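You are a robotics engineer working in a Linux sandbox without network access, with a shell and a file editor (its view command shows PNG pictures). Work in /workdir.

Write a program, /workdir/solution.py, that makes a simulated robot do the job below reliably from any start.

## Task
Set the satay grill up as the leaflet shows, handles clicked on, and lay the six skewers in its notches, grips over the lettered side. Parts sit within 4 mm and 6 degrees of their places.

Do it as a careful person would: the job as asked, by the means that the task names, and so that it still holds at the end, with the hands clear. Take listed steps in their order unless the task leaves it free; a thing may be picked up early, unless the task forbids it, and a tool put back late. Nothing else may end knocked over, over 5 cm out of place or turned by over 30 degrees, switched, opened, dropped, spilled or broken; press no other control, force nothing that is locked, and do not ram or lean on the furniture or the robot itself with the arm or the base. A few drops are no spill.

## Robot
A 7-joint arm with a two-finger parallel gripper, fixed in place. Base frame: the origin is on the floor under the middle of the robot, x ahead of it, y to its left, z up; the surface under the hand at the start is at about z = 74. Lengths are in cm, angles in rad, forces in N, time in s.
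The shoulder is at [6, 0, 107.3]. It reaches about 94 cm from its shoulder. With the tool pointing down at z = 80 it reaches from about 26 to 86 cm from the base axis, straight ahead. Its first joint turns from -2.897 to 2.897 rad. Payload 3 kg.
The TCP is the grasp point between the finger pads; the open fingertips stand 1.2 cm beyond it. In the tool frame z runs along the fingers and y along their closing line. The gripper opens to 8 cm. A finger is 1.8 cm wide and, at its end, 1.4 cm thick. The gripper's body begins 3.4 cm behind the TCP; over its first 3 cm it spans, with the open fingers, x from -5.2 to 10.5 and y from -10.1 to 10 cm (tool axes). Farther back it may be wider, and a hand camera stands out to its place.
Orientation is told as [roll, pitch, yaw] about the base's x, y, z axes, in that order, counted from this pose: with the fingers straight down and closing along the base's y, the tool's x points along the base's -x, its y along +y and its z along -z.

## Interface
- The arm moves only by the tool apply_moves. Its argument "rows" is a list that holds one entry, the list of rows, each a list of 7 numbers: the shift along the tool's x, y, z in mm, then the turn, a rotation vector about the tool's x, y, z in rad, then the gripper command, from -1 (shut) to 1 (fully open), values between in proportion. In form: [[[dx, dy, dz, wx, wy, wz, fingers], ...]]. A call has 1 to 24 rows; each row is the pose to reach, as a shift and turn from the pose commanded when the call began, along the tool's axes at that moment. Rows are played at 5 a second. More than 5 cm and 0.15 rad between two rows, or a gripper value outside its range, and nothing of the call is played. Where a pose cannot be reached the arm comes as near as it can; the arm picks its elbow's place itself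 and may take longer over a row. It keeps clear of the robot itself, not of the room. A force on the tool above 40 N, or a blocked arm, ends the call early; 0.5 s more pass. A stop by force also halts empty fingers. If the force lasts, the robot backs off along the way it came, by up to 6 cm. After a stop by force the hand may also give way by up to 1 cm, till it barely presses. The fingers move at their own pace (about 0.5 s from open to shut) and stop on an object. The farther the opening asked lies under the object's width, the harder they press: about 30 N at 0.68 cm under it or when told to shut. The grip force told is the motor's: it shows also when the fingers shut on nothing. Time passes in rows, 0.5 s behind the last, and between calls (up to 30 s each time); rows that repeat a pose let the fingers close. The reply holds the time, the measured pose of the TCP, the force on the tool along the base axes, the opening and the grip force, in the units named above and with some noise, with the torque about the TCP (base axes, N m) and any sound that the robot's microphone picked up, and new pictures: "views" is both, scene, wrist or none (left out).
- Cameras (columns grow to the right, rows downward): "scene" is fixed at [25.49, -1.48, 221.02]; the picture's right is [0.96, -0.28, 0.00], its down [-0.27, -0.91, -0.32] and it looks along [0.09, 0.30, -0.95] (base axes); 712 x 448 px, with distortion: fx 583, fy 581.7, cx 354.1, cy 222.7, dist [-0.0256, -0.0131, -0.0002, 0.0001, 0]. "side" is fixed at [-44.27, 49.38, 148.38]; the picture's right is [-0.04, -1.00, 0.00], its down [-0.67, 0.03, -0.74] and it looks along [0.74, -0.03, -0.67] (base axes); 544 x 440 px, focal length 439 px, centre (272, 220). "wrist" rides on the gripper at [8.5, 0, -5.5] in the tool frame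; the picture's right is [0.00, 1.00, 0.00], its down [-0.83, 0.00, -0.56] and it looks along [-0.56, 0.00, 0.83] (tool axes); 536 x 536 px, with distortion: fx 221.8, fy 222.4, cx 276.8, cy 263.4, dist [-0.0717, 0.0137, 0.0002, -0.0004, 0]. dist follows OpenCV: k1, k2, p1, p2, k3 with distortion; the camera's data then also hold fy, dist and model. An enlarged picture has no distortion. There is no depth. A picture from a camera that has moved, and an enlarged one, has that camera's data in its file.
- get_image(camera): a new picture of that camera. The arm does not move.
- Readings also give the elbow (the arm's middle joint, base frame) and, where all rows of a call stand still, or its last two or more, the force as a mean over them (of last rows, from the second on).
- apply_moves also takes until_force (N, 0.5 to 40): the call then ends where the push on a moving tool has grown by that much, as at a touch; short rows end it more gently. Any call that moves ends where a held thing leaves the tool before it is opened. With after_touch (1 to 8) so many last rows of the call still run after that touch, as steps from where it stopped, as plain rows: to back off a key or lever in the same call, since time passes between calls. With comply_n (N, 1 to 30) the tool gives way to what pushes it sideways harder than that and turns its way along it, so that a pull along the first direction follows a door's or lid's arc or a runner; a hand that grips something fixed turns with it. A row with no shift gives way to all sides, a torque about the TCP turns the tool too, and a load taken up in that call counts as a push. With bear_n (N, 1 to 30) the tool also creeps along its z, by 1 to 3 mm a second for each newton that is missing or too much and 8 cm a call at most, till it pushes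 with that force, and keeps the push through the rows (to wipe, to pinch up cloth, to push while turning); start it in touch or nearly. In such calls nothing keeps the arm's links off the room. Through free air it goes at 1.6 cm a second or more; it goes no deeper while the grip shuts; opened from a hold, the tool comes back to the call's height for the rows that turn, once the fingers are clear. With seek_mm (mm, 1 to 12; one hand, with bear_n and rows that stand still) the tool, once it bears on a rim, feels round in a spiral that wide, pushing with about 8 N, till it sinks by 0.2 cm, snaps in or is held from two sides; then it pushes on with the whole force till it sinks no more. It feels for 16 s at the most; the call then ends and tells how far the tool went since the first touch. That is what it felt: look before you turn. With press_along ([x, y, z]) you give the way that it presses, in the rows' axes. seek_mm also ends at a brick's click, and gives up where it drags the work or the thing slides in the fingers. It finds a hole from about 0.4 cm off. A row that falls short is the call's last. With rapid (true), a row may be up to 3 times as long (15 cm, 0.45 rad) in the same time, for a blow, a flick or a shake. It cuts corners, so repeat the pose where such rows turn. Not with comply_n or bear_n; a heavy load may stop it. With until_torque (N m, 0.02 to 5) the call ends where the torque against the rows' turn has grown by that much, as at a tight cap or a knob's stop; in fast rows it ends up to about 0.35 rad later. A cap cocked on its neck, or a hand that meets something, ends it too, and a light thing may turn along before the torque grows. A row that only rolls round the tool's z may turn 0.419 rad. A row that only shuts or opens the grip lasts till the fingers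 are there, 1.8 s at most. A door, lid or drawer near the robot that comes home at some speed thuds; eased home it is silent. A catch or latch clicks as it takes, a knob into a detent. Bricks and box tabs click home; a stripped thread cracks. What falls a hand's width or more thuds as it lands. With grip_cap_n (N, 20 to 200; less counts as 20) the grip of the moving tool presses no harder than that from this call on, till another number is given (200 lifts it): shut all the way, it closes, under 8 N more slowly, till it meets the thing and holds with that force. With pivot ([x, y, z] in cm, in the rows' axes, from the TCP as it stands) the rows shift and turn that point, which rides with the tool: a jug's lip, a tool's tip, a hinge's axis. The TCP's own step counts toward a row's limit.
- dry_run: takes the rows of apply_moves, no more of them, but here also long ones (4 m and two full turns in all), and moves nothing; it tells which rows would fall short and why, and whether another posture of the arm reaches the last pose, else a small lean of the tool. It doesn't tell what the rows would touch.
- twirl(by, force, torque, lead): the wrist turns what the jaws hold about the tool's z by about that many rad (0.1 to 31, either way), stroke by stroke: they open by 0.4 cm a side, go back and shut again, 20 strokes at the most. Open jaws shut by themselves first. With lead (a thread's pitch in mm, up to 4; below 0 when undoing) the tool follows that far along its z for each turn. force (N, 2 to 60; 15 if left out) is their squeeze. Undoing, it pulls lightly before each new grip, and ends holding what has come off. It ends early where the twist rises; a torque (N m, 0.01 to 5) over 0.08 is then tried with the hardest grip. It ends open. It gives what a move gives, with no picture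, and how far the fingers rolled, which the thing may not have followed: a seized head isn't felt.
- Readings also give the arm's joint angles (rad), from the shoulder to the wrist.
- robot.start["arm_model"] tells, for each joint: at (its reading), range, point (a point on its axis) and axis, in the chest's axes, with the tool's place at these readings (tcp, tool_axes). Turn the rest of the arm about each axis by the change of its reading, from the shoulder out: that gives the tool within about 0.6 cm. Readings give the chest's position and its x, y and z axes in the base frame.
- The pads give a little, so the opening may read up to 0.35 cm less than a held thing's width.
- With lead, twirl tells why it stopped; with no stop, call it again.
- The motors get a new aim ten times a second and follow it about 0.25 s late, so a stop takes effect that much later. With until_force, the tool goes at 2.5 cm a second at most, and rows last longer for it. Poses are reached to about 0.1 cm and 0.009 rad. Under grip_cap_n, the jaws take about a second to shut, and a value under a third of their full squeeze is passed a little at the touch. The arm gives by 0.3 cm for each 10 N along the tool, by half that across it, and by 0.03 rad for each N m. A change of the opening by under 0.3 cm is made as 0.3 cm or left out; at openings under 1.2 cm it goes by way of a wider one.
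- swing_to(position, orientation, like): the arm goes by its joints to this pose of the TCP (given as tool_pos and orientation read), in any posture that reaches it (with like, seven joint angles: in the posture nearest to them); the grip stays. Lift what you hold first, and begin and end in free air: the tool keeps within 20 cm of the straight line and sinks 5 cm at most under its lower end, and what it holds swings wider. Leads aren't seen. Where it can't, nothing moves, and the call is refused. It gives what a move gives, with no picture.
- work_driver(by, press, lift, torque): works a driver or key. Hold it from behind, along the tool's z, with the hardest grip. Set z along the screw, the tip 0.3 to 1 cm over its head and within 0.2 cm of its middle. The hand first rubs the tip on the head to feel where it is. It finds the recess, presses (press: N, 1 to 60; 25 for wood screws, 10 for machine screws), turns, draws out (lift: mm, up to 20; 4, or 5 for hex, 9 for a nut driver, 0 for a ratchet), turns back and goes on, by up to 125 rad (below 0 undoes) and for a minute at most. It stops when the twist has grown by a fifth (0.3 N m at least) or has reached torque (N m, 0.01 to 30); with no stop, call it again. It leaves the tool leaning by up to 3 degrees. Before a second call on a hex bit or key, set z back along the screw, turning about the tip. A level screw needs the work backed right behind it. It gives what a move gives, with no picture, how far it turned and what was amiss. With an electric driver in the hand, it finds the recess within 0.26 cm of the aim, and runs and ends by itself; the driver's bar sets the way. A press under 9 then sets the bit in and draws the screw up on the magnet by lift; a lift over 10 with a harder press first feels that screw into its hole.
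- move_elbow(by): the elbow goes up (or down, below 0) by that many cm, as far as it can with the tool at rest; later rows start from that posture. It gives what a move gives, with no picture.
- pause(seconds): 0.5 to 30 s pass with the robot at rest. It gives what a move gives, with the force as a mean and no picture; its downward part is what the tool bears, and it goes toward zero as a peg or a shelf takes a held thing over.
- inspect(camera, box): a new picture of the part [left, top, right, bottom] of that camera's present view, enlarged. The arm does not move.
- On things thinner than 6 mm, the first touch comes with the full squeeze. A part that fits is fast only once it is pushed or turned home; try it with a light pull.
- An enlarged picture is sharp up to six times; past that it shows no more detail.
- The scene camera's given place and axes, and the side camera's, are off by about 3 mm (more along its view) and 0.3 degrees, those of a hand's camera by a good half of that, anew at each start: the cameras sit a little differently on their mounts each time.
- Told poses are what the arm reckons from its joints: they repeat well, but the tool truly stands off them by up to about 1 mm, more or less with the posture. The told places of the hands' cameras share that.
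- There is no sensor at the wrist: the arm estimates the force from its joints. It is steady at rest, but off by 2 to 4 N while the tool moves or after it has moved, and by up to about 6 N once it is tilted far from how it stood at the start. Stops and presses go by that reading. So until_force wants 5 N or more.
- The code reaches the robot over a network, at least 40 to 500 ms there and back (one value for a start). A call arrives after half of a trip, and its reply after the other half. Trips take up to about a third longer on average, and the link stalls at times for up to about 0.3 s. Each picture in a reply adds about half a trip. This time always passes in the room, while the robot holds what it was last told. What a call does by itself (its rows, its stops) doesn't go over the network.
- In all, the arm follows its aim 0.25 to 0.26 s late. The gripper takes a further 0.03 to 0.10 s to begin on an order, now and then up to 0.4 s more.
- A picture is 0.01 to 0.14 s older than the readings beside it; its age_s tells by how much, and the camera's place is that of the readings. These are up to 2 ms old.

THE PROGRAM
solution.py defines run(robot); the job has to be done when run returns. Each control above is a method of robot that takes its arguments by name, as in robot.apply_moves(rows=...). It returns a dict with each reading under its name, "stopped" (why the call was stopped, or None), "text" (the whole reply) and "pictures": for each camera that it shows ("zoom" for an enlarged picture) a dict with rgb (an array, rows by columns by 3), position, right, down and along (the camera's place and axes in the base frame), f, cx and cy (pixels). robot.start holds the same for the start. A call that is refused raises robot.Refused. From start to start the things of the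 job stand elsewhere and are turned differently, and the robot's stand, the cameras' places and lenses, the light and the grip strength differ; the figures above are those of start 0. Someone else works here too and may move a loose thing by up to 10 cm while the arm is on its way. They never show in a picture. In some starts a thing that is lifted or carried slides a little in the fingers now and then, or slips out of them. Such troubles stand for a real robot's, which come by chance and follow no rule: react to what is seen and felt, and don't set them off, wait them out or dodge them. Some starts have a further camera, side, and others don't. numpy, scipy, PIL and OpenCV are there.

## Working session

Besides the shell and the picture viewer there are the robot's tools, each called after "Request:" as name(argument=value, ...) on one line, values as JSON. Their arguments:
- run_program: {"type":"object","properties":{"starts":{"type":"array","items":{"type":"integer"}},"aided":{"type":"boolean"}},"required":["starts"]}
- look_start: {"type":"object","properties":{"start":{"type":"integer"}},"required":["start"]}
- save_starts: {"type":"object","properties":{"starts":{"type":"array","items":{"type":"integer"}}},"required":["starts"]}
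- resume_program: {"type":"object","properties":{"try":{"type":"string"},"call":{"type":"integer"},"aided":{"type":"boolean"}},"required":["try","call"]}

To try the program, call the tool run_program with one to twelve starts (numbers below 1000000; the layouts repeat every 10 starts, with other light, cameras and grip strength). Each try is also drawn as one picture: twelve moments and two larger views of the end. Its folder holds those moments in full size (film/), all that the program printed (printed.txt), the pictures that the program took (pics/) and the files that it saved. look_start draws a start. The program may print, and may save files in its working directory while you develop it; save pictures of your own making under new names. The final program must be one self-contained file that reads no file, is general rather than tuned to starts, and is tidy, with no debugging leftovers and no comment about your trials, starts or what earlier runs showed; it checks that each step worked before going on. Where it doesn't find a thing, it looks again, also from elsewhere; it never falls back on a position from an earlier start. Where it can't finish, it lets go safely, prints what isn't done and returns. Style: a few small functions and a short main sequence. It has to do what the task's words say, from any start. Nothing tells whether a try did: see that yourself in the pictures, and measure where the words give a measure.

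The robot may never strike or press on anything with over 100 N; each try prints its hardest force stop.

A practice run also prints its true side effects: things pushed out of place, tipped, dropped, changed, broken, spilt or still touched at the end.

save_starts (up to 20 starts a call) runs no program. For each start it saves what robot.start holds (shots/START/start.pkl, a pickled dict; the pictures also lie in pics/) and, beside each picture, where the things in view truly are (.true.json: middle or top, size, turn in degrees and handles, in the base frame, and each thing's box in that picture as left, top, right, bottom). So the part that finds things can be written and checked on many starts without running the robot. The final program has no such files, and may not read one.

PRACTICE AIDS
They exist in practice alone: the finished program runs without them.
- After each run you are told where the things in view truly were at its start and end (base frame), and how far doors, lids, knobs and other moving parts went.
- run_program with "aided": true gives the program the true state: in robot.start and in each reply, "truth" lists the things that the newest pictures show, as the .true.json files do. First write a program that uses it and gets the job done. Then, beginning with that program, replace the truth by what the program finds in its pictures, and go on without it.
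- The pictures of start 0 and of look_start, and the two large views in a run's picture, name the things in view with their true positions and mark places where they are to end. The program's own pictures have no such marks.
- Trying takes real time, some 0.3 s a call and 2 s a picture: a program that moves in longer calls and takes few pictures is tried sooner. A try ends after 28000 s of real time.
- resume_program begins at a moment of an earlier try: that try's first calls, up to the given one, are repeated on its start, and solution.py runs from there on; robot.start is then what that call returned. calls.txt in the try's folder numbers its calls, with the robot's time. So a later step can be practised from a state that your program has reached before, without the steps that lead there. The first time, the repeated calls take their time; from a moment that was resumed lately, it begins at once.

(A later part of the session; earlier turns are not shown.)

View /workdir/tmp/a.png

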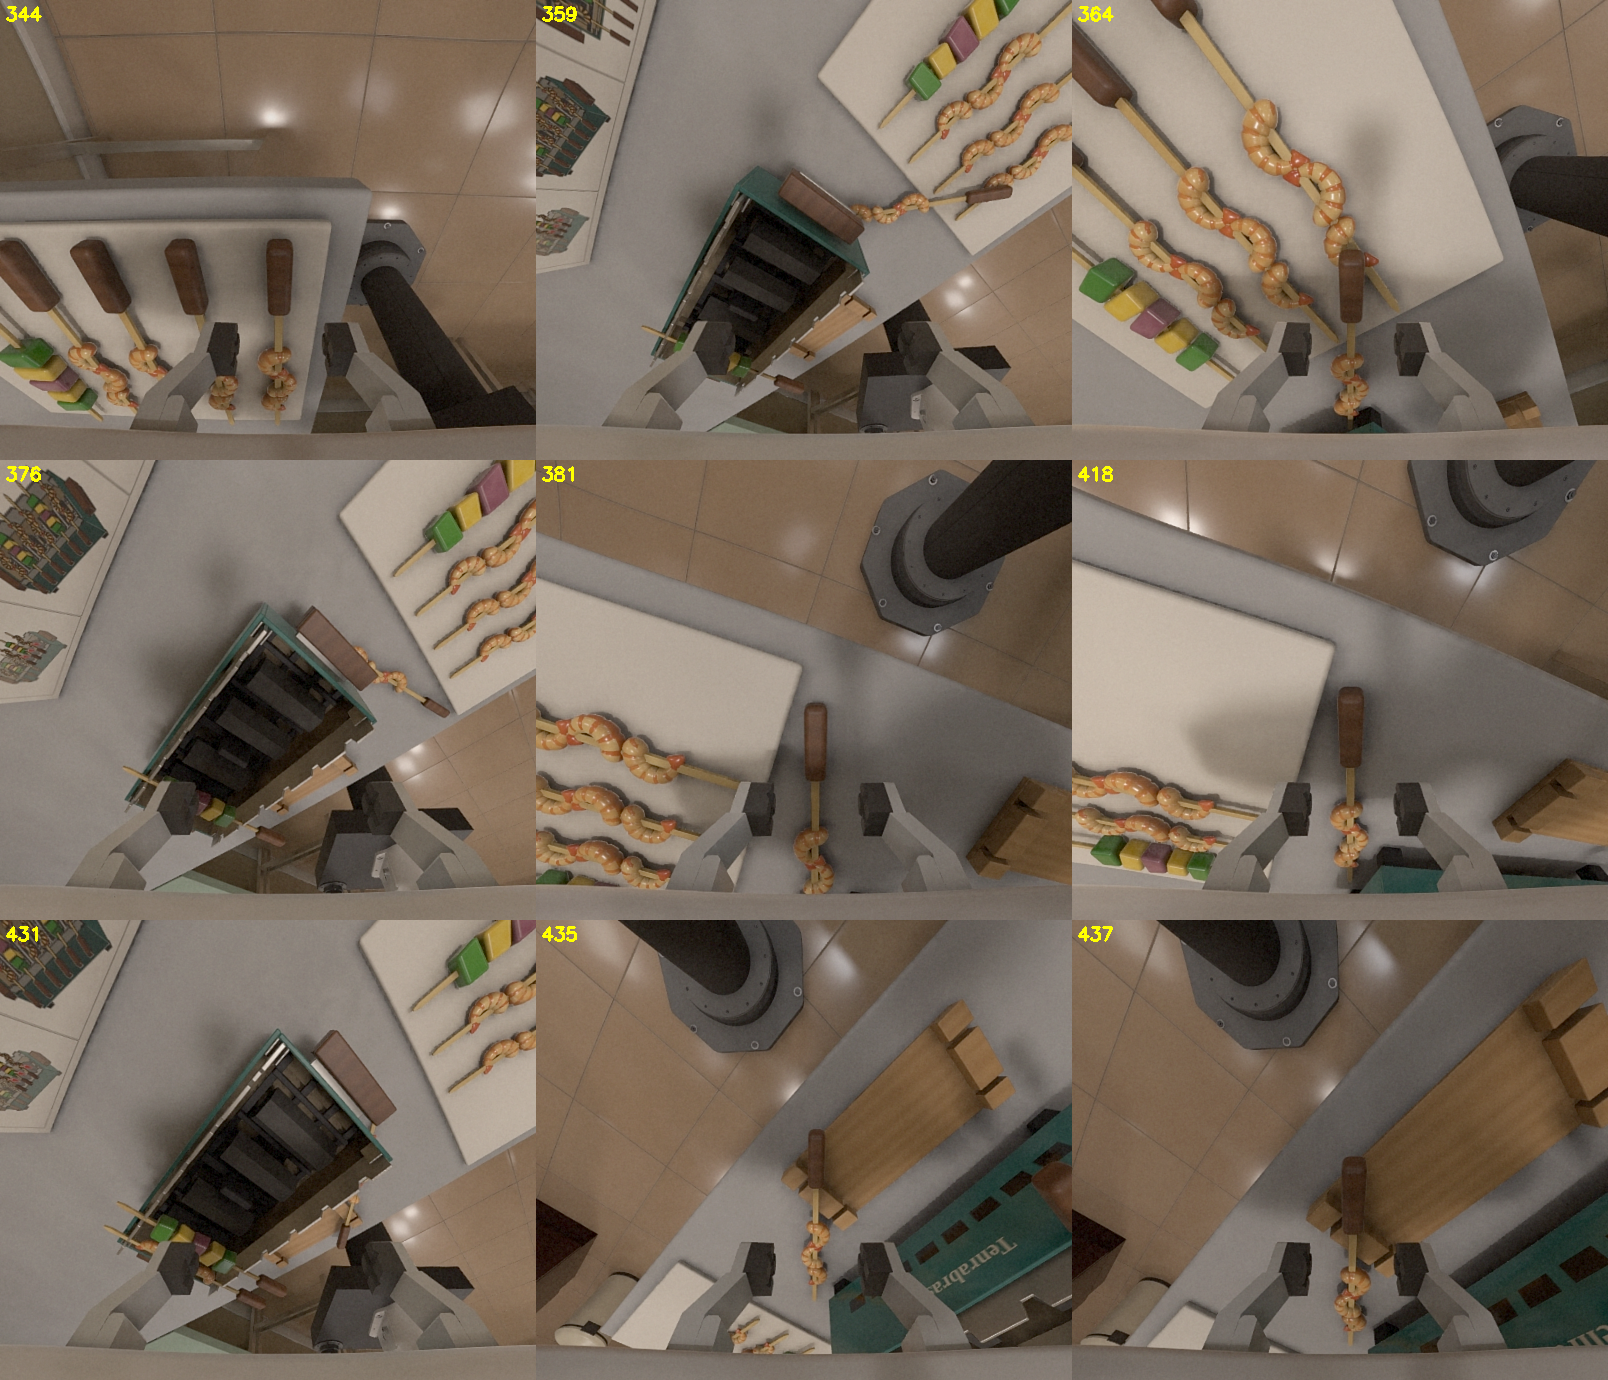

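```bash
cd /workdir; sed -n '349,354p;366,370p;421,425p' runs/050_start95/calls.txt; cat > solution.py <<'EOF'
def run(robot):
    print(list(robot.start['pictures']))
    r = robot.pause(seconds=1); print(r['text'][:600])
    print([t for t in robot.get_image(camera='scene')['truth'] if 'skewer' in t['name']][:6])
EOF
```

```text
349 476.6 s apply_moves
350 478.3 s apply_moves
351 479.5 s apply_moves
352 482.6 s apply_moves
353 484.3 s apply_moves
354 489.6 s apply_moves
366 512.4 s apply_moves
367 514.2 s apply_moves
368 516.3 s apply_moves
369 517.9 s apply_moves
370 519.4 s apply_moves
421 591.9 s apply_moves
422 593.5 s apply_moves
423 595.6 s apply_moves
424 597.3 s apply_moves
425 598.9 s apply_moves
```

Request:
resume_program(try="050_start95", call=352, aided=true)

```text
start 95: the program ran to its end; ended at 484 s after 2 calls; force stops 0; side effects: none; picture: runs/051_start95/film.png
truly, at the start (base frame, cm): grill firebox middle [47.7, 41.4, 79.1], turned -40.0 degrees; fire grate middle [31.5, 60.9, 76.2], turned 46.0 degrees; charcoal log middle [5.0, 70.5, 75.7], turned -13.0 degrees; charcoal log middle [19.4, 74.0, 75.7], turned -112.0 degrees; charcoal log middle [51.3, 59.7, 75.7], turned -41.0 degrees; charcoal log middle [44.1, 78.2, 75.7], turned -141.0 degrees; notched rail middle [33.6, 29.8, 76.3], turned -44.0 degrees; notched rail middle [36.6, 33.0, 76.3], turned -44.0 degrees; shrimp skewer middle [60.2, 1.9, 75.5], turned 45.0 degrees; vegetable skewer middle [74.5, 16.4, 75.6], turned 45.0 degrees; shrimp skewer middle [63.8, 5.5, 75.5], turned 45.0 degrees; shrimp skewer middle [67.3, 9.2, 75.5], turned 45.0 degrees; vegetable skewer middle [82.7, 22.6, 75.4], turned -103.0 degrees; shrimp skewer middle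 [70.9, 12.8, 75.5], turned 45.0 degrees; grill handle middle [9.2, 56.0, 75.2], turned 76.0 degrees; grill handle middle [18.1, 43.9, 75.2], turned 54.0 degrees
truly, at the end (base frame, cm): grill firebox middle [47.7, 41.4, 79.1], turned -40.0 degrees; fire grate middle [47.8, 41.4, 80.4], turned -40.0 degrees; charcoal log middle [40.7, 47.5, 80.5], turned -40.0 degrees; charcoal log middle [44.8, 43.9, 80.5], turned 140.0 degrees; charcoal log middle [54.9, 35.4, 80.5], turned -40.0 degrees; charcoal log middle [50.6, 38.9, 80.5], turned 140.0 degrees; notched rail middle [43.8, 36.5, 84.0], turned 140.0 degrees; notched rail middle [51.9, 46.2, 84.0], turned 140.0 degrees; shrimp skewer middle [57.5, 20.6, 75.7], turned 11.0 degrees; vegetable skewer middle [74.5, 16.4, 75.6], turned 45.0 degrees; shrimp skewer middle [63.8, 5.5, 75.5], turned 45.0 degrees; shrimp skewer middle [67.3, 9.2, 75.5], turned 45.0 degrees; vegetable skewer middle [41.1, 44.0, 85.0], turned -40.0 degrees; shrimp skewer middle [70.9, 12.8, 75.5], turned 45.0 degrees; grill handle middle [60.2, 30.9, 81.7], turned -40.0 degrees; grill handle middle [35.2, 51.9, 81.7], turned -40.0 degrees
[]
time: 484.1
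tool_pos: [56.6, 21.01, 88.86]
orientation: [-0.006, -0.001, 1.712]
force: [-0.7, 0.7, 0.5]
mean force: [-0.68, 0.76, 0.48]
wrist_torque: [-0.04, -0.18, -0.17]
opening: 0.9
finger_force: 0.1
joint angles: [0.869, 0.307, -0.469, 2.229, 0.23, 0.646, -1.478]
elbow: [19.5, 10.2, 135.21]
chest position: [-0.01, -0.01, 107.29]
chest axes: [[1.0, 0.0, 0.0], [0.0, 1.0, 0.0], [0.0, 0.0, 1.0]]
[{'name': 'shrimp skewer', 'centre': [57.5, 20.6, 75.7], 'size': [3.5, 23.2, 1.4], 'yaw': 11.0, 'tilt': 8, 'foot_top_z': [73.5, 77.9]}, {'name': 'vegetable skewer', 'centre': [74.5, 16.4, 75.6], 'size': [2.8, 23.2, 1.7], 'yaw': 45.0, 'tilt': 0, 'foot_top_z': [74.8, 76.5]}, {'name': 'shrimp skewer', 'centre': [63.8, 5.5, 75.5], 'size': [3.5, 23.2, 1.4], 'yaw': 45.0, 'tilt': 0, 'foot_top_z': [74.8, 76.2]}, {'name': 'shrimp skewer', 'centre': [67.3, 9.2, 75.5], 'size': [3.5, 23.2, 1.4], 'yaw': 45.0, 'tilt': 0, 'foot_top_z': [74.8, 76.2]}, {'name': 'vegetable skewer', 'centre': [41.1, 44.0, 85.0], 'size': [2.8, 23.2, 1.7], 'yaw': -40.0, 'tilt': 0, 'foot_top_z': [84.2, 85.9]}, {'name': 'shrimp skewer', 'centre': [70.9, 12.8, 75.5], 'size': [3.5, 23.2, 1.4], 'yaw': 45.0, 'tilt': 0, 'foot_top_z': [74.8, 76.2]}]
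```

Request:
resume_program(try="050_start95", call=416, aided=true)

```text
start 95: the program ran to its end; ended at 587 s after 2 calls; force stops 0; side effects: none; picture: runs/052_start95/film.png
truly, at the start (base frame, cm): grill firebox middle [47.7, 41.4, 79.1], turned -40.0 degrees; fire grate middle [31.5, 60.9, 76.2], turned 46.0 degrees; charcoal log middle [5.0, 70.5, 75.7], turned -13.0 degrees; charcoal log middle [19.4, 74.0, 75.7], turned -112.0 degrees; charcoal log middle [51.3, 59.7, 75.7], turned -41.0 degrees; charcoal log middle [44.1, 78.2, 75.7], turned -141.0 degrees; notched rail middle [33.6, 29.8, 76.3], turned -44.0 degrees; notched rail middle [36.6, 33.0, 76.3], turned -44.0 degrees; shrimp skewer middle [60.2, 1.9, 75.5], turned 45.0 degrees; vegetable skewer middle [74.5, 16.4, 75.6], turned 45.0 degrees; shrimp skewer middle [63.8, 5.5, 75.5], turned 45.0 degrees; shrimp skewer middle [67.3, 9.2, 75.5], turned 45.0 degrees; vegetable skewer middle [82.7, 22.6, 75.4], turned -103.0 degrees; shrimp skewer middle [70.9, 12.8, 75.5], turned 45.0 degrees; grill handle middle [9.2, 56.0, 75.2], turned 76.0 degrees; grill handle middle [18.1, 43.9, 75.2], turned 54.0 degrees
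truly, at the end (base frame, cm): grill firebox middle [47.7, 41.4, 79.1], turned -40.0 degrees; fire grate middle [47.8, 41.4, 80.4], turned -40.0 degrees; charcoal log middle [40.7, 47.5, 80.5], turned -40.0 degrees; charcoal log middle [44.8, 43.9, 80.5], turned 140.0 degrees; charcoal log middle [54.9, 35.4, 80.5], turned -40.0 degrees; charcoal log middle [50.6, 38.9, 80.5], turned 140.0 degrees; notched rail middle [43.8, 36.5, 84.0], turned 140.0 degrees; notched rail middle [51.9, 46.2, 84.0], turned 140.0 degrees; shrimp skewer middle [54.7, 21.5, 74.7], turned -26.0 degrees; vegetable skewer middle [74.5, 16.4, 75.6], turned 45.0 degrees; shrimp skewer middle [37.6, 46.7, 85.0], turned -40.0 degrees; shrimp skewer middle [67.3, 9.2, 75.5], turned 45.0 degrees; vegetable skewer middle [41.1, 44.0, 85.0], turned -40.0 degrees; shrimp skewer middle [70.9, 12.8, 75.5], turned 45.0 degrees; grill handle middle [60.2, 31.0, 81.7], turned -40.0 degrees; grill handle middle [35.2, 51.9, 81.7], turned -40.0 degrees
['wrist']
time: 587.4
tool_pos: [51.13, 14.44, 84.34]
orientation: [0.0, -0.009, 1.105]
force: [-0.4, 0.1, 1.7]
mean force: [-0.45, 0.06, 1.71]
wrist_torque: [-0.03, -0.15, 0.0]
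opening: 3.96
finger_force: 0.0
joint angles: [0.852, 0.253, -0.504, 2.484, 0.298, 0.445, -1.012]
elbow: [18.81, 8.6, 136.09]
chest position: [-0.01, -0.01, 107.29]
chest axes: [[1.0, 0.0, 0.0], [0.0, 1.0, 0.0], [0.0, 0.0, 1.0]]
[{'name': 'shrimp skewer', 'centre': [54.7, 21.5, 74.7], 'size': [3.5, 23.2, 1.4], 'yaw': -26.0, 'tilt': 0, 'foot_top_z': [74.0, 75.4]}, {'name': 'vegetable skewer', 'centre': [74.5, 16.4, 75.6], 'size': [2.8, 23.2, 1.7], 'yaw': 45.0, 'tilt': 0, 'foot_top_z': [74.8, 76.5]}, {'name': 'shrimp skewer', 'centre': [37.6, 46.7, 85.0], 'size': [3.5, 23.2, 1.4], 'yaw': -40.0, 'tilt': 0, 'foot_top_z': [84.3, 85.7]}, {'name': 'shrimp skewer', 'centre': [67.3, 9.2, 75.5], 'size': [3.5, 23.2, 1.4], 'yaw': 45.0, 'tilt': 0, 'foot_top_z': [74.8, 76.2]}, {'name': 'vegetable skewer', 'centre': [41.1, 44.0, 85.0], 'size': [2.8, 23.2, 1.7], 'yaw': -40.0, 'tilt': 0, 'foot_top_z': [84.2, 85.9]}, {'name': 'shrimp skewer', 'centre': [70.9, 12.8, 75.5], 'size': [3.5, 23.2, 1.4], 'yaw': 45.0, 'tilt': 0, 'foot_top_z': [74.8, 76.2]}]
```

```bash
cd /workdir; grep -n -i "broken" -r runs/*/printed.txt 2>/dev/null | head; ls runs/050_start95
```

```text
calls.txt
film
film.png
log.txt
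looks.txt
pics
printed.txt
solution.py
truth.json
truths.txt
```

```bash
cd /workdir; cat > solution.py <<'EOF'
def run(robot):
    r = robot.pause(seconds=1); print(r['tool_pos'], r['opening'], r['finger_force'], r['force'])
    print([t for t in robot.get_image(camera='wrist')['truth'] if 'shrimp' in t['name']][:1])
    robot.get_image(camera='scene')
EOF
```

```text
(no output)
```

Request:
resume_program(try="050_start95", call=423, aided=true)

```text
start 95: the program ran to its end; ended at 596 s after 3 calls; force stops 0; side effects: sg skewer0 is still touched; picture: runs/053_start95/film.png
truly, at the start (base frame, cm): grill firebox middle [47.7, 41.4, 79.1], turned -40.0 degrees; fire grate middle [31.5, 60.9, 76.2], turned 46.0 degrees; charcoal log middle [5.0, 70.5, 75.7], turned -13.0 degrees; charcoal log middle [19.4, 74.0, 75.7], turned -112.0 degrees; charcoal log middle [51.3, 59.7, 75.7], turned -41.0 degrees; charcoal log middle [44.1, 78.2, 75.7], turned -141.0 degrees; notched rail middle [33.6, 29.8, 76.3], turned -44.0 degrees; notched rail middle [36.6, 33.0, 76.3], turned -44.0 degrees; shrimp skewer middle [60.2, 1.9, 75.5], turned 45.0 degrees; vegetable skewer middle [74.5, 16.4, 75.6], turned 45.0 degrees; shrimp skewer middle [63.8, 5.5, 75.5], turned 45.0 degrees; shrimp skewer middle [67.3, 9.2, 75.5], turned 45.0 degrees; vegetable skewer middle [82.7, 22.6, 75.4], turned -103.0 degrees; shrimp skewer middle [70.9, 12.8, 75.5], turned 45.0 degrees; grill handle middle [9.2, 56.0, 75.2], turned 76.0 degrees; grill handle middle [18.1, 43.9, 75.2], turned 54.0 degrees
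truly, at the end (base frame, cm): grill firebox middle [47.7, 41.4, 79.1], turned -40.0 degrees; fire grate middle [47.8, 41.4, 80.4], turned -40.0 degrees; charcoal log middle [40.7, 47.5, 80.5], turned -40.0 degrees; charcoal log middle [44.8, 43.9, 80.5], turned 140.0 degrees; charcoal log middle [54.9, 35.4, 80.5], turned -40.0 degrees; charcoal log middle [50.6, 38.9, 80.5], turned 140.0 degrees; notched rail middle [43.8, 36.5, 84.0], turned 140.0 degrees; notched rail middle [51.9, 46.2, 84.0], turned 140.0 degrees; shrimp skewer middle [54.1, 20.5, 84.5], turned -26.0 degrees; vegetable skewer middle [74.5, 16.4, 75.6], turned 45.0 degrees; shrimp skewer middle [37.6, 46.7, 85.0], turned -40.0 degrees; shrimp skewer middle [67.3, 9.2, 75.5], turned 45.0 degrees; vegetable skewer middle [41.1, 44.0, 85.0], turned -40.0 degrees; shrimp skewer middle [70.9, 12.8, 75.5], turned 45.0 degrees; grill handle middle [60.2, 31.0, 81.7], turned -40.0 degrees; grill handle middle [35.2, 51.9, 81.7], turned -40.0 degrees
[51.22, 14.46, 88.74] 1.22 15.1 [0.1, 0.9, -0.4]
[{'name': 'shrimp skewer', 'centre': [54.1, 20.5, 84.5], 'size': [3.5, 23.2, 1.4], 'yaw': -26.0, 'tilt': 29, 'foot_top_z': [78.3, 90.7]}]
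```

Request:
resume_program(try="050_start95", call=424, aided=true)

```text
start 95: the program ran to its end; ended at 598 s after 3 calls; force stops 0; side effects: sg skewer0 broken; picture: runs/054_start95/film.png
truly, at the start (base frame, cm): grill firebox middle [47.7, 41.4, 79.1], turned -40.0 degrees; fire grate middle [31.5, 60.9, 76.2], turned 46.0 degrees; charcoal log middle [5.0, 70.5, 75.7], turned -13.0 degrees; charcoal log middle [19.4, 74.0, 75.7], turned -112.0 degrees; charcoal log middle [51.3, 59.7, 75.7], turned -41.0 degrees; charcoal log middle [44.1, 78.2, 75.7], turned -141.0 degrees; notched rail middle [33.6, 29.8, 76.3], turned -44.0 degrees; notched rail middle [36.6, 33.0, 76.3], turned -44.0 degrees; shrimp skewer middle [60.2, 1.9, 75.5], turned 45.0 degrees; vegetable skewer middle [74.5, 16.4, 75.6], turned 45.0 degrees; shrimp skewer middle [63.8, 5.5, 75.5], turned 45.0 degrees; shrimp skewer middle [67.3, 9.2, 75.5], turned 45.0 degrees; vegetable skewer middle [82.7, 22.6, 75.4], turned -103.0 degrees; shrimp skewer middle [70.9, 12.8, 75.5], turned 45.0 degrees; grill handle middle [9.2, 56.0, 75.2], turned 76.0 degrees; grill handle middle [18.1, 43.9, 75.2], turned 54.0 degrees
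truly, at the end (base frame, cm): grill firebox middle [47.7, 41.4, 79.1], turned -40.0 degrees; fire grate middle [47.8, 41.4, 80.4], turned -40.0 degrees; charcoal log middle [40.7, 47.5, 80.5], turned -40.0 degrees; charcoal log middle [44.8, 43.9, 80.5], turned 140.0 degrees; charcoal log middle [54.9, 35.4, 80.5], turned -40.0 degrees; charcoal log middle [50.6, 38.9, 80.5], turned 140.0 degrees; notched rail middle [43.8, 36.5, 84.0], turned 140.0 degrees; notched rail middle [51.9, 46.2, 84.0], turned 140.0 degrees; shrimp skewer middle [45.9, 24.7, 75.6], turned 87.0 degrees; vegetable skewer middle [74.5, 16.4, 75.6], turned 45.0 degrees; shrimp skewer middle [37.6, 46.7, 85.0], turned -40.0 degrees; shrimp skewer middle [67.3, 9.2, 75.5], turned 45.0 degrees; vegetable skewer middle [41.1, 44.0, 85.0], turned -40.0 degrees; shrimp skewer middle [70.9, 12.8, 75.5], turned 45.0 degrees; grill handle middle [60.2, 31.0, 81.7], turned -40.0 degrees; grill handle middle [35.2, 51.9, 81.7], turned -40.0 degrees
[44.62, 28.55, 89.02] 1.04 0.1 [-1.2, 1.3, 0.2]
[{'name': 'shrimp skewer', 'centre': [45.9, 24.7, 75.6], 'size': [3.5, 23.2, 1.4], 'yaw': 87.0, 'tilt': 173, 'foot_top_z': [73.5, 77.7]}]
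```

```bash
cd /workdir; cat > tmp/x9.py <<'EOF'
def run(robot):
    r = robot.pause(seconds=0.5)
    def tell():
        g = robot.get_image(camera='wrist')
        t = min((t for t in g['truth'] if 'shrimp' in t['name']), key=lambda t: abs(t['centre'][0] - r['tool_pos'][0]) + abs(t['centre'][1] - r['tool_pos'][1]) + 3 * abs(t['centre'][2] - r['tool_pos'][2]))
        print(r['tool_pos'], r['opening'], r['finger_force'], r['wrist_torque'], r['stopped'], t['centre'], t['tilt'])
    tell()
    for k in range(5):
        r = robot.apply_moves(rows=[[[0, 0, -20 * (i + 1), 0, 0, 0, 1.03 / 4 - 1] for i in range(2)]]); tell()
EOF
cp tmp/x9.py solution.py
```

```text
(no output)
```

Request:
resume_program(try="050_start95", call=351, aided=true)

```text
start 95: the program ran to its end; ended at 486 s after 12 calls; force stops 0; side effects: none; picture: runs/055_start95/film.png
truly, at the start (base frame, cm): grill firebox middle [47.7, 41.4, 79.1], turned -40.0 degrees; fire grate middle [31.5, 60.9, 76.2], turned 46.0 degrees; charcoal log middle [5.0, 70.5, 75.7], turned -13.0 degrees; charcoal log middle [19.4, 74.0, 75.7], turned -112.0 degrees; charcoal log middle [51.3, 59.7, 75.7], turned -41.0 degrees; charcoal log middle [44.1, 78.2, 75.7], turned -141.0 degrees; notched rail middle [33.6, 29.8, 76.3], turned -44.0 degrees; notched rail middle [36.6, 33.0, 76.3], turned -44.0 degrees; shrimp skewer middle [60.2, 1.9, 75.5], turned 45.0 degrees; vegetable skewer middle [74.5, 16.4, 75.6], turned 45.0 degrees; shrimp skewer middle [63.8, 5.5, 75.5], turned 45.0 degrees; shrimp skewer middle [67.3, 9.2, 75.5], turned 45.0 degrees; vegetable skewer middle [82.7, 22.6, 75.4], turned -103.0 degrees; shrimp skewer middle [70.9, 12.8, 75.5], turned 45.0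 degrees; grill handle middle [9.2, 56.0, 75.2], turned 76.0 degrees; grill handle middle [18.1, 43.9, 75.2], turned 54.0 degrees
truly, at the end (base frame, cm): grill firebox middle [47.7, 41.4, 79.1], turned -40.0 degrees; fire grate middle [47.8, 41.4, 80.4], turned -40.0 degrees; charcoal log middle [40.7, 47.5, 80.5], turned -40.0 degrees; charcoal log middle [44.8, 43.9, 80.5], turned 140.0 degrees; charcoal log middle [54.9, 35.4, 80.5], turned -40.0 degrees; charcoal log middle [50.6, 38.9, 80.5], turned 140.0 degrees; notched rail middle [43.8, 36.5, 84.0], turned 140.0 degrees; notched rail middle [51.9, 46.2, 84.0], turned 140.0 degrees; shrimp skewer middle [62.6, 0.2, 75.5], turned 36.0 degrees; vegetable skewer middle [74.5, 16.4, 75.6], turned 45.0 degrees; shrimp skewer middle [63.8, 5.6, 75.5], turned 45.0 degrees; shrimp skewer middle [67.3, 9.2, 75.5], turned 45.0 degrees; vegetable skewer middle [41.1, 44.0, 85.0], turned -40.0 degrees; shrimp skewer middle [70.9, 12.8, 75.5], turned 45.0 degrees; grill handle middle [60.2, 30.9, 81.7], turned -40.0 degrees; grill handle middle [35.2, 51.9, 81.7], turned -40.0 degrees
[66.07, -4.28, 80.39] 1.26 16.1 [-0.01, -0.16, -0.1] None [60.0, 1.8, 79.7] 0
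[66.08, -4.25, 84.37] 1.04 0.0 [0.0, -0.04, -0.01] stopped in row 2: the held thing left the tool; the commanded pose is now the measured one [62.6, 0.2, 75.5] 0
[66.0, -4.25, 88.39] 1.04 0.1 [-0.22, -0.05, 0.0] None [62.6, 0.2, 75.5] 0
[66.0, -4.24, 92.42] 1.04 0.0 [-0.01, -0.19, -0.12] None [62.6, 0.2, 75.5] 0
[65.95, -4.2, 96.44] 1.04 0.2 [-0.01, -0.25, -0.1] None [62.6, 0.2, 75.5] 0
[66.03, -4.22, 100.34] 1.04 0.0 [-0.14, -0.23, -0.07] None [62.6, 0.2, 75.5] 0
```

Request:
resume_program(try="050_start95", call=368, aided=true)

```text
start 95: the program ran to its end; ended at 523 s after 12 calls; force stops 0; side effects: sg skewer0 is still touched; picture: runs/056_start95/film.png
truly, at the start (base frame, cm): grill firebox middle [47.7, 41.4, 79.1], turned -40.0 degrees; fire grate middle [31.5, 60.9, 76.2], turned 46.0 degrees; charcoal log middle [5.0, 70.5, 75.7], turned -13.0 degrees; charcoal log middle [19.4, 74.0, 75.7], turned -112.0 degrees; charcoal log middle [51.3, 59.7, 75.7], turned -41.0 degrees; charcoal log middle [44.1, 78.2, 75.7], turned -141.0 degrees; notched rail middle [33.6, 29.8, 76.3], turned -44.0 degrees; notched rail middle [36.6, 33.0, 76.3], turned -44.0 degrees; shrimp skewer middle [60.2, 1.9, 75.5], turned 45.0 degrees; vegetable skewer middle [74.5, 16.4, 75.6], turned 45.0 degrees; shrimp skewer middle [63.8, 5.5, 75.5], turned 45.0 degrees; shrimp skewer middle [67.3, 9.2, 75.5], turned 45.0 degrees; vegetable skewer middle [82.7, 22.6, 75.4], turned -103.0 degrees; shrimp skewer middle [70.9, 12.8, 75.5], turned 45.0 degrees; grill handle middle [9.2, 56.0, 75.2], turned 76.0 degrees; grill handle middle [18.1, 43.9, 75.2], turned 54.0 degrees
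truly, at the end (base frame, cm): grill firebox middle [47.7, 41.4, 79.1], turned -40.0 degrees; fire grate middle [47.8, 41.4, 80.4], turned -40.0 degrees; charcoal log middle [40.7, 47.5, 80.5], turned -40.0 degrees; charcoal log middle [44.8, 43.9, 80.5], turned 140.0 degrees; charcoal log middle [54.9, 35.4, 80.5], turned -40.0 degrees; charcoal log middle [50.6, 38.9, 80.5], turned 140.0 degrees; notched rail middle [43.8, 36.5, 84.0], turned 140.0 degrees; notched rail middle [51.9, 46.2, 84.0], turned 140.0 degrees; shrimp skewer middle [57.3, 21.4, 104.6], turned 11.0 degrees; vegetable skewer middle [74.5, 16.4, 75.6], turned 45.0 degrees; shrimp skewer middle [63.8, 5.5, 75.5], turned 45.0 degrees; shrimp skewer middle [67.3, 9.2, 75.5], turned 45.0 degrees; vegetable skewer middle [41.1, 44.0, 85.0], turned -40.0 degrees; shrimp skewer middle [70.9, 12.8, 75.5], turned 45.0 degrees; grill handle middle [60.2, 30.9, 81.7], turned -40.0 degrees; grill handle middle [35.2, 51.9, 81.7], turned -40.0 degrees
[58.97, 12.2, 91.03] 1.26 17.1 [-0.27, -0.14, -0.02] None [57.8, 19.0, 85.2] 35
[58.85, 12.76, 95.0] 1.26 18.0 [-0.41, -0.06, -0.09] None [57.7, 19.3, 89.0] 37
[58.69, 13.33, 98.95] 1.26 17.8 [-0.21, -0.03, -0.08] None [57.6, 19.7, 92.7] 38
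[58.6, 13.86, 102.88] 1.26 17.3 [-0.18, -0.16, -0.02] None [57.5, 20.3, 96.7] 38
[58.5, 14.42, 106.87] 1.26 16.6 [-0.25, -0.15, -0.12] None [57.4, 20.8, 100.6] 38
[58.38, 14.93, 110.77] 1.26 17.5 [-0.28, -0.06, -0.15] None [57.3, 21.4, 104.6] 38
```

```bash
cd /workdir; wc -l src/*; cat src/a_geometry.py src/b_parts.py
```

```text
  172 src/a_geometry.py
  202 src/b_parts.py
  270 src/c_seeing.py
  120 src/d_arm.py
  406 src/e_bench.py
  117 src/f_plans.py
  348 src/g_job.py
 1635 total
"""Sets up the satay grill: handles, grate, charcoal, rails and skewers, in the leaflet's order.

Lengths are in cm, angles in rad, poses are 4 x 4 matrices in the base frame.
"""
import itertools
from contextlib import suppress
from dataclasses import dataclass, field, replace
from functools import lru_cache

import cv2
import numpy as np
from numpy.linalg import inv, norm
from scipy import ndimage
from scipy.spatial import ConvexHull
from scipy.spatial.transform import Rotation

PI = np.pi
DEG = PI / 180


class Trouble(Exception):
    """A step did not go as planned."""


# ---------------------------------------------------------------- poses

def pose(x=0.0, y=0.0, z=0.0, yaw=0.0, pitch=0.0, roll=0.0):
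    T = np.eye(4)
    T[:3, :3] = Rotation.from_euler('xyz', [roll, pitch, yaw]).as_matrix()
    T[:3, 3] = x, y, z
    return T


def step_pose(step):
    """The pose made of a shift and a rotation vector."""
    T = np.eye(4)
    T[:3, :3] = Rotation.from_rotvec(step[3:]).as_matrix()
    T[:3, 3] = step[:3]
    return T


def step_between(A, B):
    """The shift and rotation vector that lead from A to B, in A's axes."""
    D = inv(A) @ B
    return np.r_[D[:3, 3], Rotation.from_matrix(D[:3, :3]).as_rotvec()]


def shifted(T, x=0.0, y=0.0, z=0.0):
    S = T.copy()
    S[:3, 3] += x, y, z
    return S


def apply(T, points):
    return np.asarray(points, float) @ T[:3, :3].T + T[:3, 3]


def heading(T):
    return np.arctan2(T[1, 0], T[0, 0])


def level(T):
    return pose(*T[:3, 3], heading(T))


def wrap(angle):
    return (angle + PI) % (2 * PI) - PI


def unit(v):
    return v / (norm(v, axis=-1, keepdims=True) + 1e-12)


def distance(A, B):
    return norm(A[:2, 3] - B[:2, 3])


# ---------------------------------------------------------------- shapes

@dataclass
class Solid:
    """The convex hull of some corners, grown by a radius."""
    corners: np.ndarray
    material: str
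    radius: float = 0.0
    traced: bool = True


def span(extent):
    return (-extent, extent) if np.isscalar(extent) else sorted(extent)


def block(x, y, z, material, radius=0.0, traced=True):
    """A block; each extent is a pair of limits or a half width."""
    limits = [(low + radius, high - radius) for low, high in map(span, (x, y, z))]
    return Solid(np.array(list(itertools.product(*limits))), material, radius, traced)


def prism(outline, axis, extent, material, radius=0.0, traced=True):
    corners = [np.insert(np.array(point, float), axis, end) for point in outline for end in span(extent)]
    return Solid(np.array(corners), material, radius, traced)


class Shape:
    """Convex solids, with the points along their edges that are looked for in pictures."""

    def __init__(self, solids, spacing=0.4):
        self.solids = solids
        self.materials = np.array([solid.material for solid in solids])
        self.corners = np.vstack([solid.corners for solid in solids])
        planes, samples, skin = [], [], []
        for index, solid in enumerate(solids):
            hull = ConvexHull(solid.corners)
            for a, b in {pair for face in hull.simplices for pair in itertools.combinations(sorted(face), 2)}:
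                skin.append(np.linspace(*hull.points[[a, b]], int(norm(hull.points[a] - hull.points[b]) / 0.9) + 2))
            planes.append(np.unique(hull.equations.round(6), axis=0) - [0, 0, 0, solid.radius])
            if solid.traced:
                samples += [[*row, solid.radius, index] for row in self.edge_samples(hull, spacing)]
        most = max(map(len, planes))
        self.planes = np.array([np.resize(faces, (most, 4)) for faces in planes])
        self.samples = np.array(samples).reshape(-1, 14)
        self.skin = np.unique(np.vstack(skin).round(1), axis=0)

    @staticmethod
    def edge_samples(hull, spacing):
        """Rows of a point, its edge's direction and the normals of the two faces there."""
        for a, neighbours in enumerate(hull.neighbors):
            for b in neighbours:
                normal_a, normal_b = hull.equations[[a, b], :3]
                if a > b or normal_a @ normal_b > 0.9999:
                    continue
                start, end = hull.points[np.intersect1d(hull.simplices[a], hull.simplices[b])]
                length = norm(end - start)
                count = int(np.ceil(length / spacing)) if length > 0.15 else 0
                for share in (np.arange(count) + 0.5) / max(count, 1):
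                    yield [*(start + share * (end - start)), *unit(end - start), *normal_a, *normal_b]

    def entries(self, T, eye, points):
        """Where the rays from the eye enter each solid: 1 is at the point, infinity a miss."""
        back = inv(T)
        eye = apply(back, eye)
        rate = np.einsum('nc,skc->nsk', apply(back, points) - eye, self.planes[..., :3]) + 1e-12
        crossing = -(self.planes[..., :3] @ eye + self.planes[..., 3]) / rate
        enter = np.where(rate < 0, crossing, 0).max(axis=2)
        leave = np.where(rate > 0, crossing, np.inf).min(axis=2)
        return np.where((0 < enter) & (enter < leave), enter, np.inf)

    def outline(self, T, eye, others=()):
        """Visible silhouette points (on charcoal also creases), with their directions, normals and materials."""
        point = apply(T, self.samples[:, :3])
        along, normal_a, normal_b = (self.samples[:, i:i + 3] @ T[:3, :3].T for i in (3, 6, 9))
        ray = point - eye
        facing_a, facing_b = (-(normal * unit(ray)).sum(1) for normal in (normal_a, normal_b))
        owner = self.samples[:, 13].astype(int)
        crease = (np.minimum(facing_a, facing_b) > 0.15) & (self.materials[owner] == 'charcoal')
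        keep = ((facing_a > 0) != (facing_b > 0)) | crease
        keep &= np.abs((unit(ray) * along).sum(1)) < 0.97
        keep &= (np.maximum(facing_a, facing_b) > 0.35) | (self.materials[owner] != 'teal')
        out = unit(np.cross(along, ray))
        out *= np.sign((out * (normal_a + normal_b)).sum(1))[:, None]
        point, along, out = (point + self.samples[:, 12:13] * out)[keep], along[keep], out[keep]
        owner, material = owner[keep], np.where(crease, 'crease', self.materials[owner])[keep]
        entry = self.entries(T, eye, point + 0.12 * out)
        entry[np.arange(len(owner)), owner] = np.inf
        nearest, backdrop = entry.min(axis=1), self.materials[entry.argmin(axis=1)]
        keep = (nearest > 0.99) & (np.isinf(nearest) | (backdrop != material) | (material == 'steel'))
        for shape, place in others:
            for aside in (-0.1, 0.2):
                entry = shape.entries(place, eye, point + aside * out)
                blends = np.isfinite(entry[:, shape.materials == 'black']).any(axis=1) & (material == 'black')
                keep &= (entry.min(axis=1) > 1.02) & ~blends
        return point[keep], along[keep], out[keep], material[keep]


# ---------------------------------------------------------------- the kit

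# The firebox: origin on the table, x along it, the lettered side towards -y.
TABLE = 74.0
LENGTH, WIDTH, WALL, FLOOR, RIM = 14.5, 7.3, 0.4, 2.0, 10.0
TAB, PEG_TOP, PEG_X, PEG_Y = 6.45, 7.85, 16.26, 2.4
LEDGE, SLOT_FLOOR, SLOT_Y = 4.2, 8.2, 6.32
NOTCHES = 4.5 * (np.arange(6) - 2.5)
NOTCH_FLOOR = 2.7
SIDES = (-1, 1)
STAND_SLOTS = [pose(0, 2.2 * side, 0.5) for side in SIDES]
BOARD_SIZE = (12.3, 15.3, 0.8)


def firebox_shape():
    solids = []
    for side in SIDES:
        for x, y in ((LENGTH, (side * (WIDTH - WALL), side * WIDTH)), ((side * (LENGTH - WALL), side * LENGTH), WIDTH)):
            solids += [block(x, y, (RIM - 0.02, RIM), 'teal'), block(x, y, (FLOOR, RIM - 0.02), 'lining', traced=False)]
        solids += [block(LENGTH, (side * (WIDTH - 0.02), side * WIDTH), (FLOOR, RIM), 'teal'),
                   block((side * (LENGTH - 0.02), side * LENGTH), WIDTH, (FLOOR, RIM), 'teal'),
                   block((side * LENGTH, side * 17.5), 3.5, (TAB - 0.3, TAB), 'steel', traced=False)]
        solids += [block((side * 12.7, side * (LENGTH - WALL)), (end * 5.8, end * (WIDTH - WALL)), (7.7, RIM + 0.2),
                         'steel', traced=False) for end in SIDES]
    return Shape(solids + [block(LENGTH, WIDTH, (FLOOR, FLOOR + 1), 'lining', traced=False)], 0.8)


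def grate_shape():
    bars = [block((x - 0.35, x + 0.35), 13.8, (0, 0.6), 'black', 0.05) for x in (-5.0, -1.67, 1.67, 5.0)]
    ribs = [block(5.4, (y - half, y + half), (0, 1.35), 'black', 0.1)
            for y, half in ((-11.9, 0.3), (-6.6, 0.3), (0, 0.55), (6.6, 0.3), (11.9, 0.3))]
    return Shape(bars + ribs + [block(2.0, 0.5, (1.0, 4.5), 'black', 0.2)], 0.7)


def rail_shape():
    solids = [block(13.95, 0.15, (0, NOTCH_FLOOR), 'steel')]
    for left, right in zip(np.r_[-14.67, NOTCHES], np.r_[NOTCHES, 14.67]):
        tooth = [(max(left + 0.4, -13.95), NOTCH_FLOOR), (left + 0.72, 3.6), (right - 0.72, 3.6),
                 (min(right - 0.4, 13.95), NOTCH_FLOOR)]
        solids += [prism(tooth, 1, 0.15, 'steel'), block((left + 0.72, right - 0.72), 0.15, (3.59, 3.6), 'steel')]
    return Shape(solids + [block((x - 0.4, x + 0.4), 0.15, (2.69, NOTCH_FLOOR), 'steel') for x in NOTCHES])


def fallen_rail_shape():
    """The rail lying flat, its teeth towards +y."""
    return Shape([Solid(apply(pose(0, -1.8, 0.15, roll=-PI / 2), solid.corners), 'sheet') for solid in rail_shape().solids])


def skewer_shape(food_width, food_height):
    """Origin on the stick in the middle of the food, x towards the tip."""
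    point = [(8.4, -0.28), (8.4, 0.28), (9.2, 0.1), (9.2, -0.1)]
    return Shape([block((-13.88, -9.25), 0.68, 0.58, 'brown', 0.25), block((-9.25, 8.4), 0.28, 0.1, 'bamboo'),
                  prism(point, 2, 0.1, 'bamboo'), block(5.15, food_width / 2, food_height / 2, 'food', traced=False)], 0.3)


@lru_cache(64)
def hand_shape(opening):
    """The hand in the tool's frame."""
    solids = [prism([(-2.0, -3.4), (2.0, -3.4), (2.7, -10.6), (-2.7, -10.6)], 1, 10.2, 'white'),
              block((-5.2, -2.0), 1.7, (-8.2, -4.5), 'white'),
              prism([(9.4, -4.6), (10.9, -6.6), (9.0, -8.0), (7.6, -6.0)], 1, 1.6, 'camera'),
              block(4.6, (-9.2, 9.2), (-14.5, -10.6), 'white')]
    for side in SIDES:
        inner, outer = side * opening / 2, side * (opening / 2 + 1.4)
        shank = [(inner + side * 0.8, -0.55), (outer, -0.55), (outer + side * 1.1, -2.3),
                 (outer + side * 1.1, -3.4), (inner + side * 0.8, -3.4)]
        solids += [block(0.9, (inner, outer), (-0.55, 1.2), 'black'), prism(shank, 0, 1.05, 'white')]
    for solid in solids:
        solid.traced = False
    return Shape(solids)


def leaflet_shape():
    """The leaning sheet and the wall behind it; origin under the sheet's lower edge."""
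    return Shape([prism([(0, 0), (14.9, 25.7), (16, 25.7), (16, 0)], 0, 21, 'paper'),
                  block(70, (16, 30), (0, 27), 'paper', traced=False)], 1.5)


def log_shape():
    return Shape([prism([(1.95 * np.cos(a), 1.7 + 1.95 * np.sin(a)) for a in np.arange(6) * PI / 3], 0, 4.25, 'charcoal')], 0.3)


def handle_shape():
    return Shape([block(4.13, 1.1, (0, 1.35), 'brown'), block(4.13, 1.1, (1.3, 2.4), 'brown', 0.25)], 0.25)


def stand_shape():
    return Shape([block(9, 4, (0, 0.5), 'wood'), *(block((side * 7, side * 9), 4, (0, 1.5), 'wood') for side in SIDES)])


@dataclass(frozen=True)
class Patch:
    """Seen from above at height z, the material fills the rectangles inside and is absent from those outside."""
    material: str
    z: float
    inside: tuple
    outside: tuple


def ring(x, y, width):
    """Four rectangles round one of half widths x and y."""
    return (*(((side * x, side * (x + width)), y) for side in SIDES),
            *((x + width, (side * y, side * (y + width))) for side in SIDES))


def stripes(places, half_width, y):
    return tuple(((x - half_width, x + half_width), y) for x in places)


def leaflet_patches():
    """Three rows of drawings and the title."""
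    rows = [Patch('ink', 1.73 * y, stripes((-13.6, 0, 13.6), 3, (y - 0.8, y + 0.8)),
                  stripes((-19.9, -6.8, 6.8, 19.9), 1, (y - 1, y + 1))) for y in (2.35, 6.5, 10.8)]
    return rows + [Patch('ink', 24.3, stripes([-11.5], 8.5, (13.7, 14.4)), stripes([9.5], 9.5, (13.7, 14.4)))]


def skewer_patches(food):
    return [Patch('brown', 1.6, stripes([-11.6], 2.2, 0.5), (((-14, -9.2), (1.1, 1.9)), ((-14, -9.2), (-1.9, -1.1)))),
            Patch('food', 1.8, ((5, 1.2),), ((8, (2.0, 2.6)), (8, (-2.6, -2.0)), *stripes((-6.4, 6.4), 0.6, 2))),
            Patch(food, 1.8, stripes((-3.75, 3.75), 1.25, 1.2), ())]


@dataclass(frozen=True)
class Hold:
    """How a part is pinched: its width and top there, the fingertips' height, and the choices of place and angle.

    The fingers open by `release` to let it go; `ledges` are further places (x, z) where it may be pressed on.
    They close to `shut`, with at most `force` newtons.
    """
    width: float
    top: float
    tips: float
    along: tuple = (0.0,)
    pitches: tuple = (0.0,)
    yaws: tuple = (0.0, PI)
    release: float = 1.2
    ledges: tuple = ()
    shut: float = 0.0
    force: float = 200.0


@dataclass(eq=False)
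class Kind:
    """A kind of thing; it looks the same again after a turn by `period`, and its origin rests `rest` above its support."""
    name: str
    count: int
    shape: Shape
    patches: list
    hold: Hold = None
    period: float = PI
    rest: float = 0.0


SKEWER_HOLD = Hold(1.4, 0.58, -0.55, (-11.0, -10.2, -12.6), (0.0, 15 * DEG, -15 * DEG, 30 * DEG),
                   ledges=((-7.2, 0.1), (7.2, 0.1)), shut=1.03, force=20.0)
FIREBOX = Kind('firebox', 1, firebox_shape(), [Patch('wood', RIM, ((13.8, 6.6),), ring(14.4, 7.2, 1.2))])
LEAFLET = Kind('leaflet', 1, leaflet_shape(), leaflet_patches(), period=2 * PI)
BOARD = Kind('board', 1, Shape([block(*BOARD_SIZE[:2], (0, BOARD_SIZE[2]), 'white')], 0.8),
             [Patch('white', 0.8, ring(10.8, 13.8, 1.2), ring(12.7, 15.7, 1.2))])
STAND = Kind('rail stand', 1, stand_shape(), [Patch('wood', 0.8, ((8.7, 3.7),), ring(9.7, 4.7, 1.5))],
             Hold(2.0, 1.5, 0.7, (8.0, -8.0), yaws=(PI / 2, -PI / 2)))
HANDLE = Kind('handle', 2, handle_shape(), [Patch('brown', 1.3, ((4.0, 1.0),), ring(4.8, 1.9, 1.0))],
              Hold(2.2, 2.4, 1.2, (0.0, -2.0, 2.0), release=0.3))
GRATE = Kind('grate', 1, grate_shape(),
             [Patch('black', 0.5, stripes((-5.0, -1.67, 1.67, 5.0), 0.35, 13.5), stripes((-6.7, -3.33, 0, 3.33, 6.7), 0.5, 13.5))],
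             Hold(1.0, 4.5, 2.8, pitches=(0.0, 15 * DEG)))
LOG = Kind('log', 4, log_shape(), [Patch('black', 1.8, ((4.0, 1.6),), ring(4.9, 2.5, 0.8))],
           Hold(3.9, 3.4, 1.2, (0.0, -3.3, 3.3), release=0.3))
RAIL = Kind('rail', 2, rail_shape(), [], Hold(0.3, 3.6, 2.3))
FALLEN_RAIL = Kind('fallen rail', 0, fallen_rail_shape(), [], Hold(3.6, 0.3, -0.05, release=0.7), 2 * PI)
SHRIMP = Kind('shrimp skewer', 4, skewer_shape(3.3, 1.4), skewer_patches('orange'), SKEWER_HOLD, 2 * PI, 0.7)
VEGETABLE = Kind('vegetable skewer', 2, skewer_shape(2.9, 1.7), skewer_patches('green'), SKEWER_HOLD, 2 * PI, 0.8)


@dataclass(eq=False)
class Seat:
    """A place in the firebox; its part goes in by the poses in `way`, is let go `drop` above it and may look `play` off."""
    kind: Kind
    place: np.ndarray
    drop: float = 0.05
    play: float = 0.3
    way: tuple = ()


def skewer_seats(*notches):
    return [Seat(VEGETABLE if i % 3 == 1 else SHRIMP, pose(NOTCHES[i], 0, SLOT_FLOOR + NOTCH_FLOOR + 0.15, PI / 2), play=0.2)
            for i in notches]


HANDLE_SEATS = [Seat(HANDLE, pose(side * PEG_X, 0, TAB, PI / 2), RIM + 0.12 - TAB - HANDLE.hold.tips) for side in SIDES]
GRATE_SEATS = [Seat(GRATE, pose(0, 0, LEDGE, PI / 2))]
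LOG_SEATS = [Seat(LOG, pose(side * x, 0, LEDGE + 0.6, PI / 2), drop) for x, drop in ((9.33, 0.05), (3.85, 1.1)) for side in SIDES]
END_FIRST = (*(pose(x, 0, z, pitch=3.5 * DEG) for x, z in ((-0.45, 3.4), (-0.45, 1.85), (0.25, 1.85))), pose(0.15, 0, 1.2))
RAIL_SEATS = [Seat(RAIL, pose(0, side * SLOT_Y, SLOT_FLOOR), play=0.6, way=END_FIRST) for side in SIDES]
SKEWER_SEATS = skewer_seats(1, 0, 2, 4, 3, 5)
SEATS = HANDLE_SEATS + GRATE_SEATS + LOG_SEATS + RAIL_SEATS + SKEWER_SEATS

# A fallen rail is laid aslant on the edge of the rail stand's blocks, where it comes to lean with its teeth up.
RAIL_PROPS = [Seat(FALLEN_RAIL, pose(yaw=yaw) @ pose(0, -4, 1.5, roll=slant * DEG) @ pose(0, -0.5))
              for slant in (20, 14, 7, 0) for yaw in (0, PI)]
```

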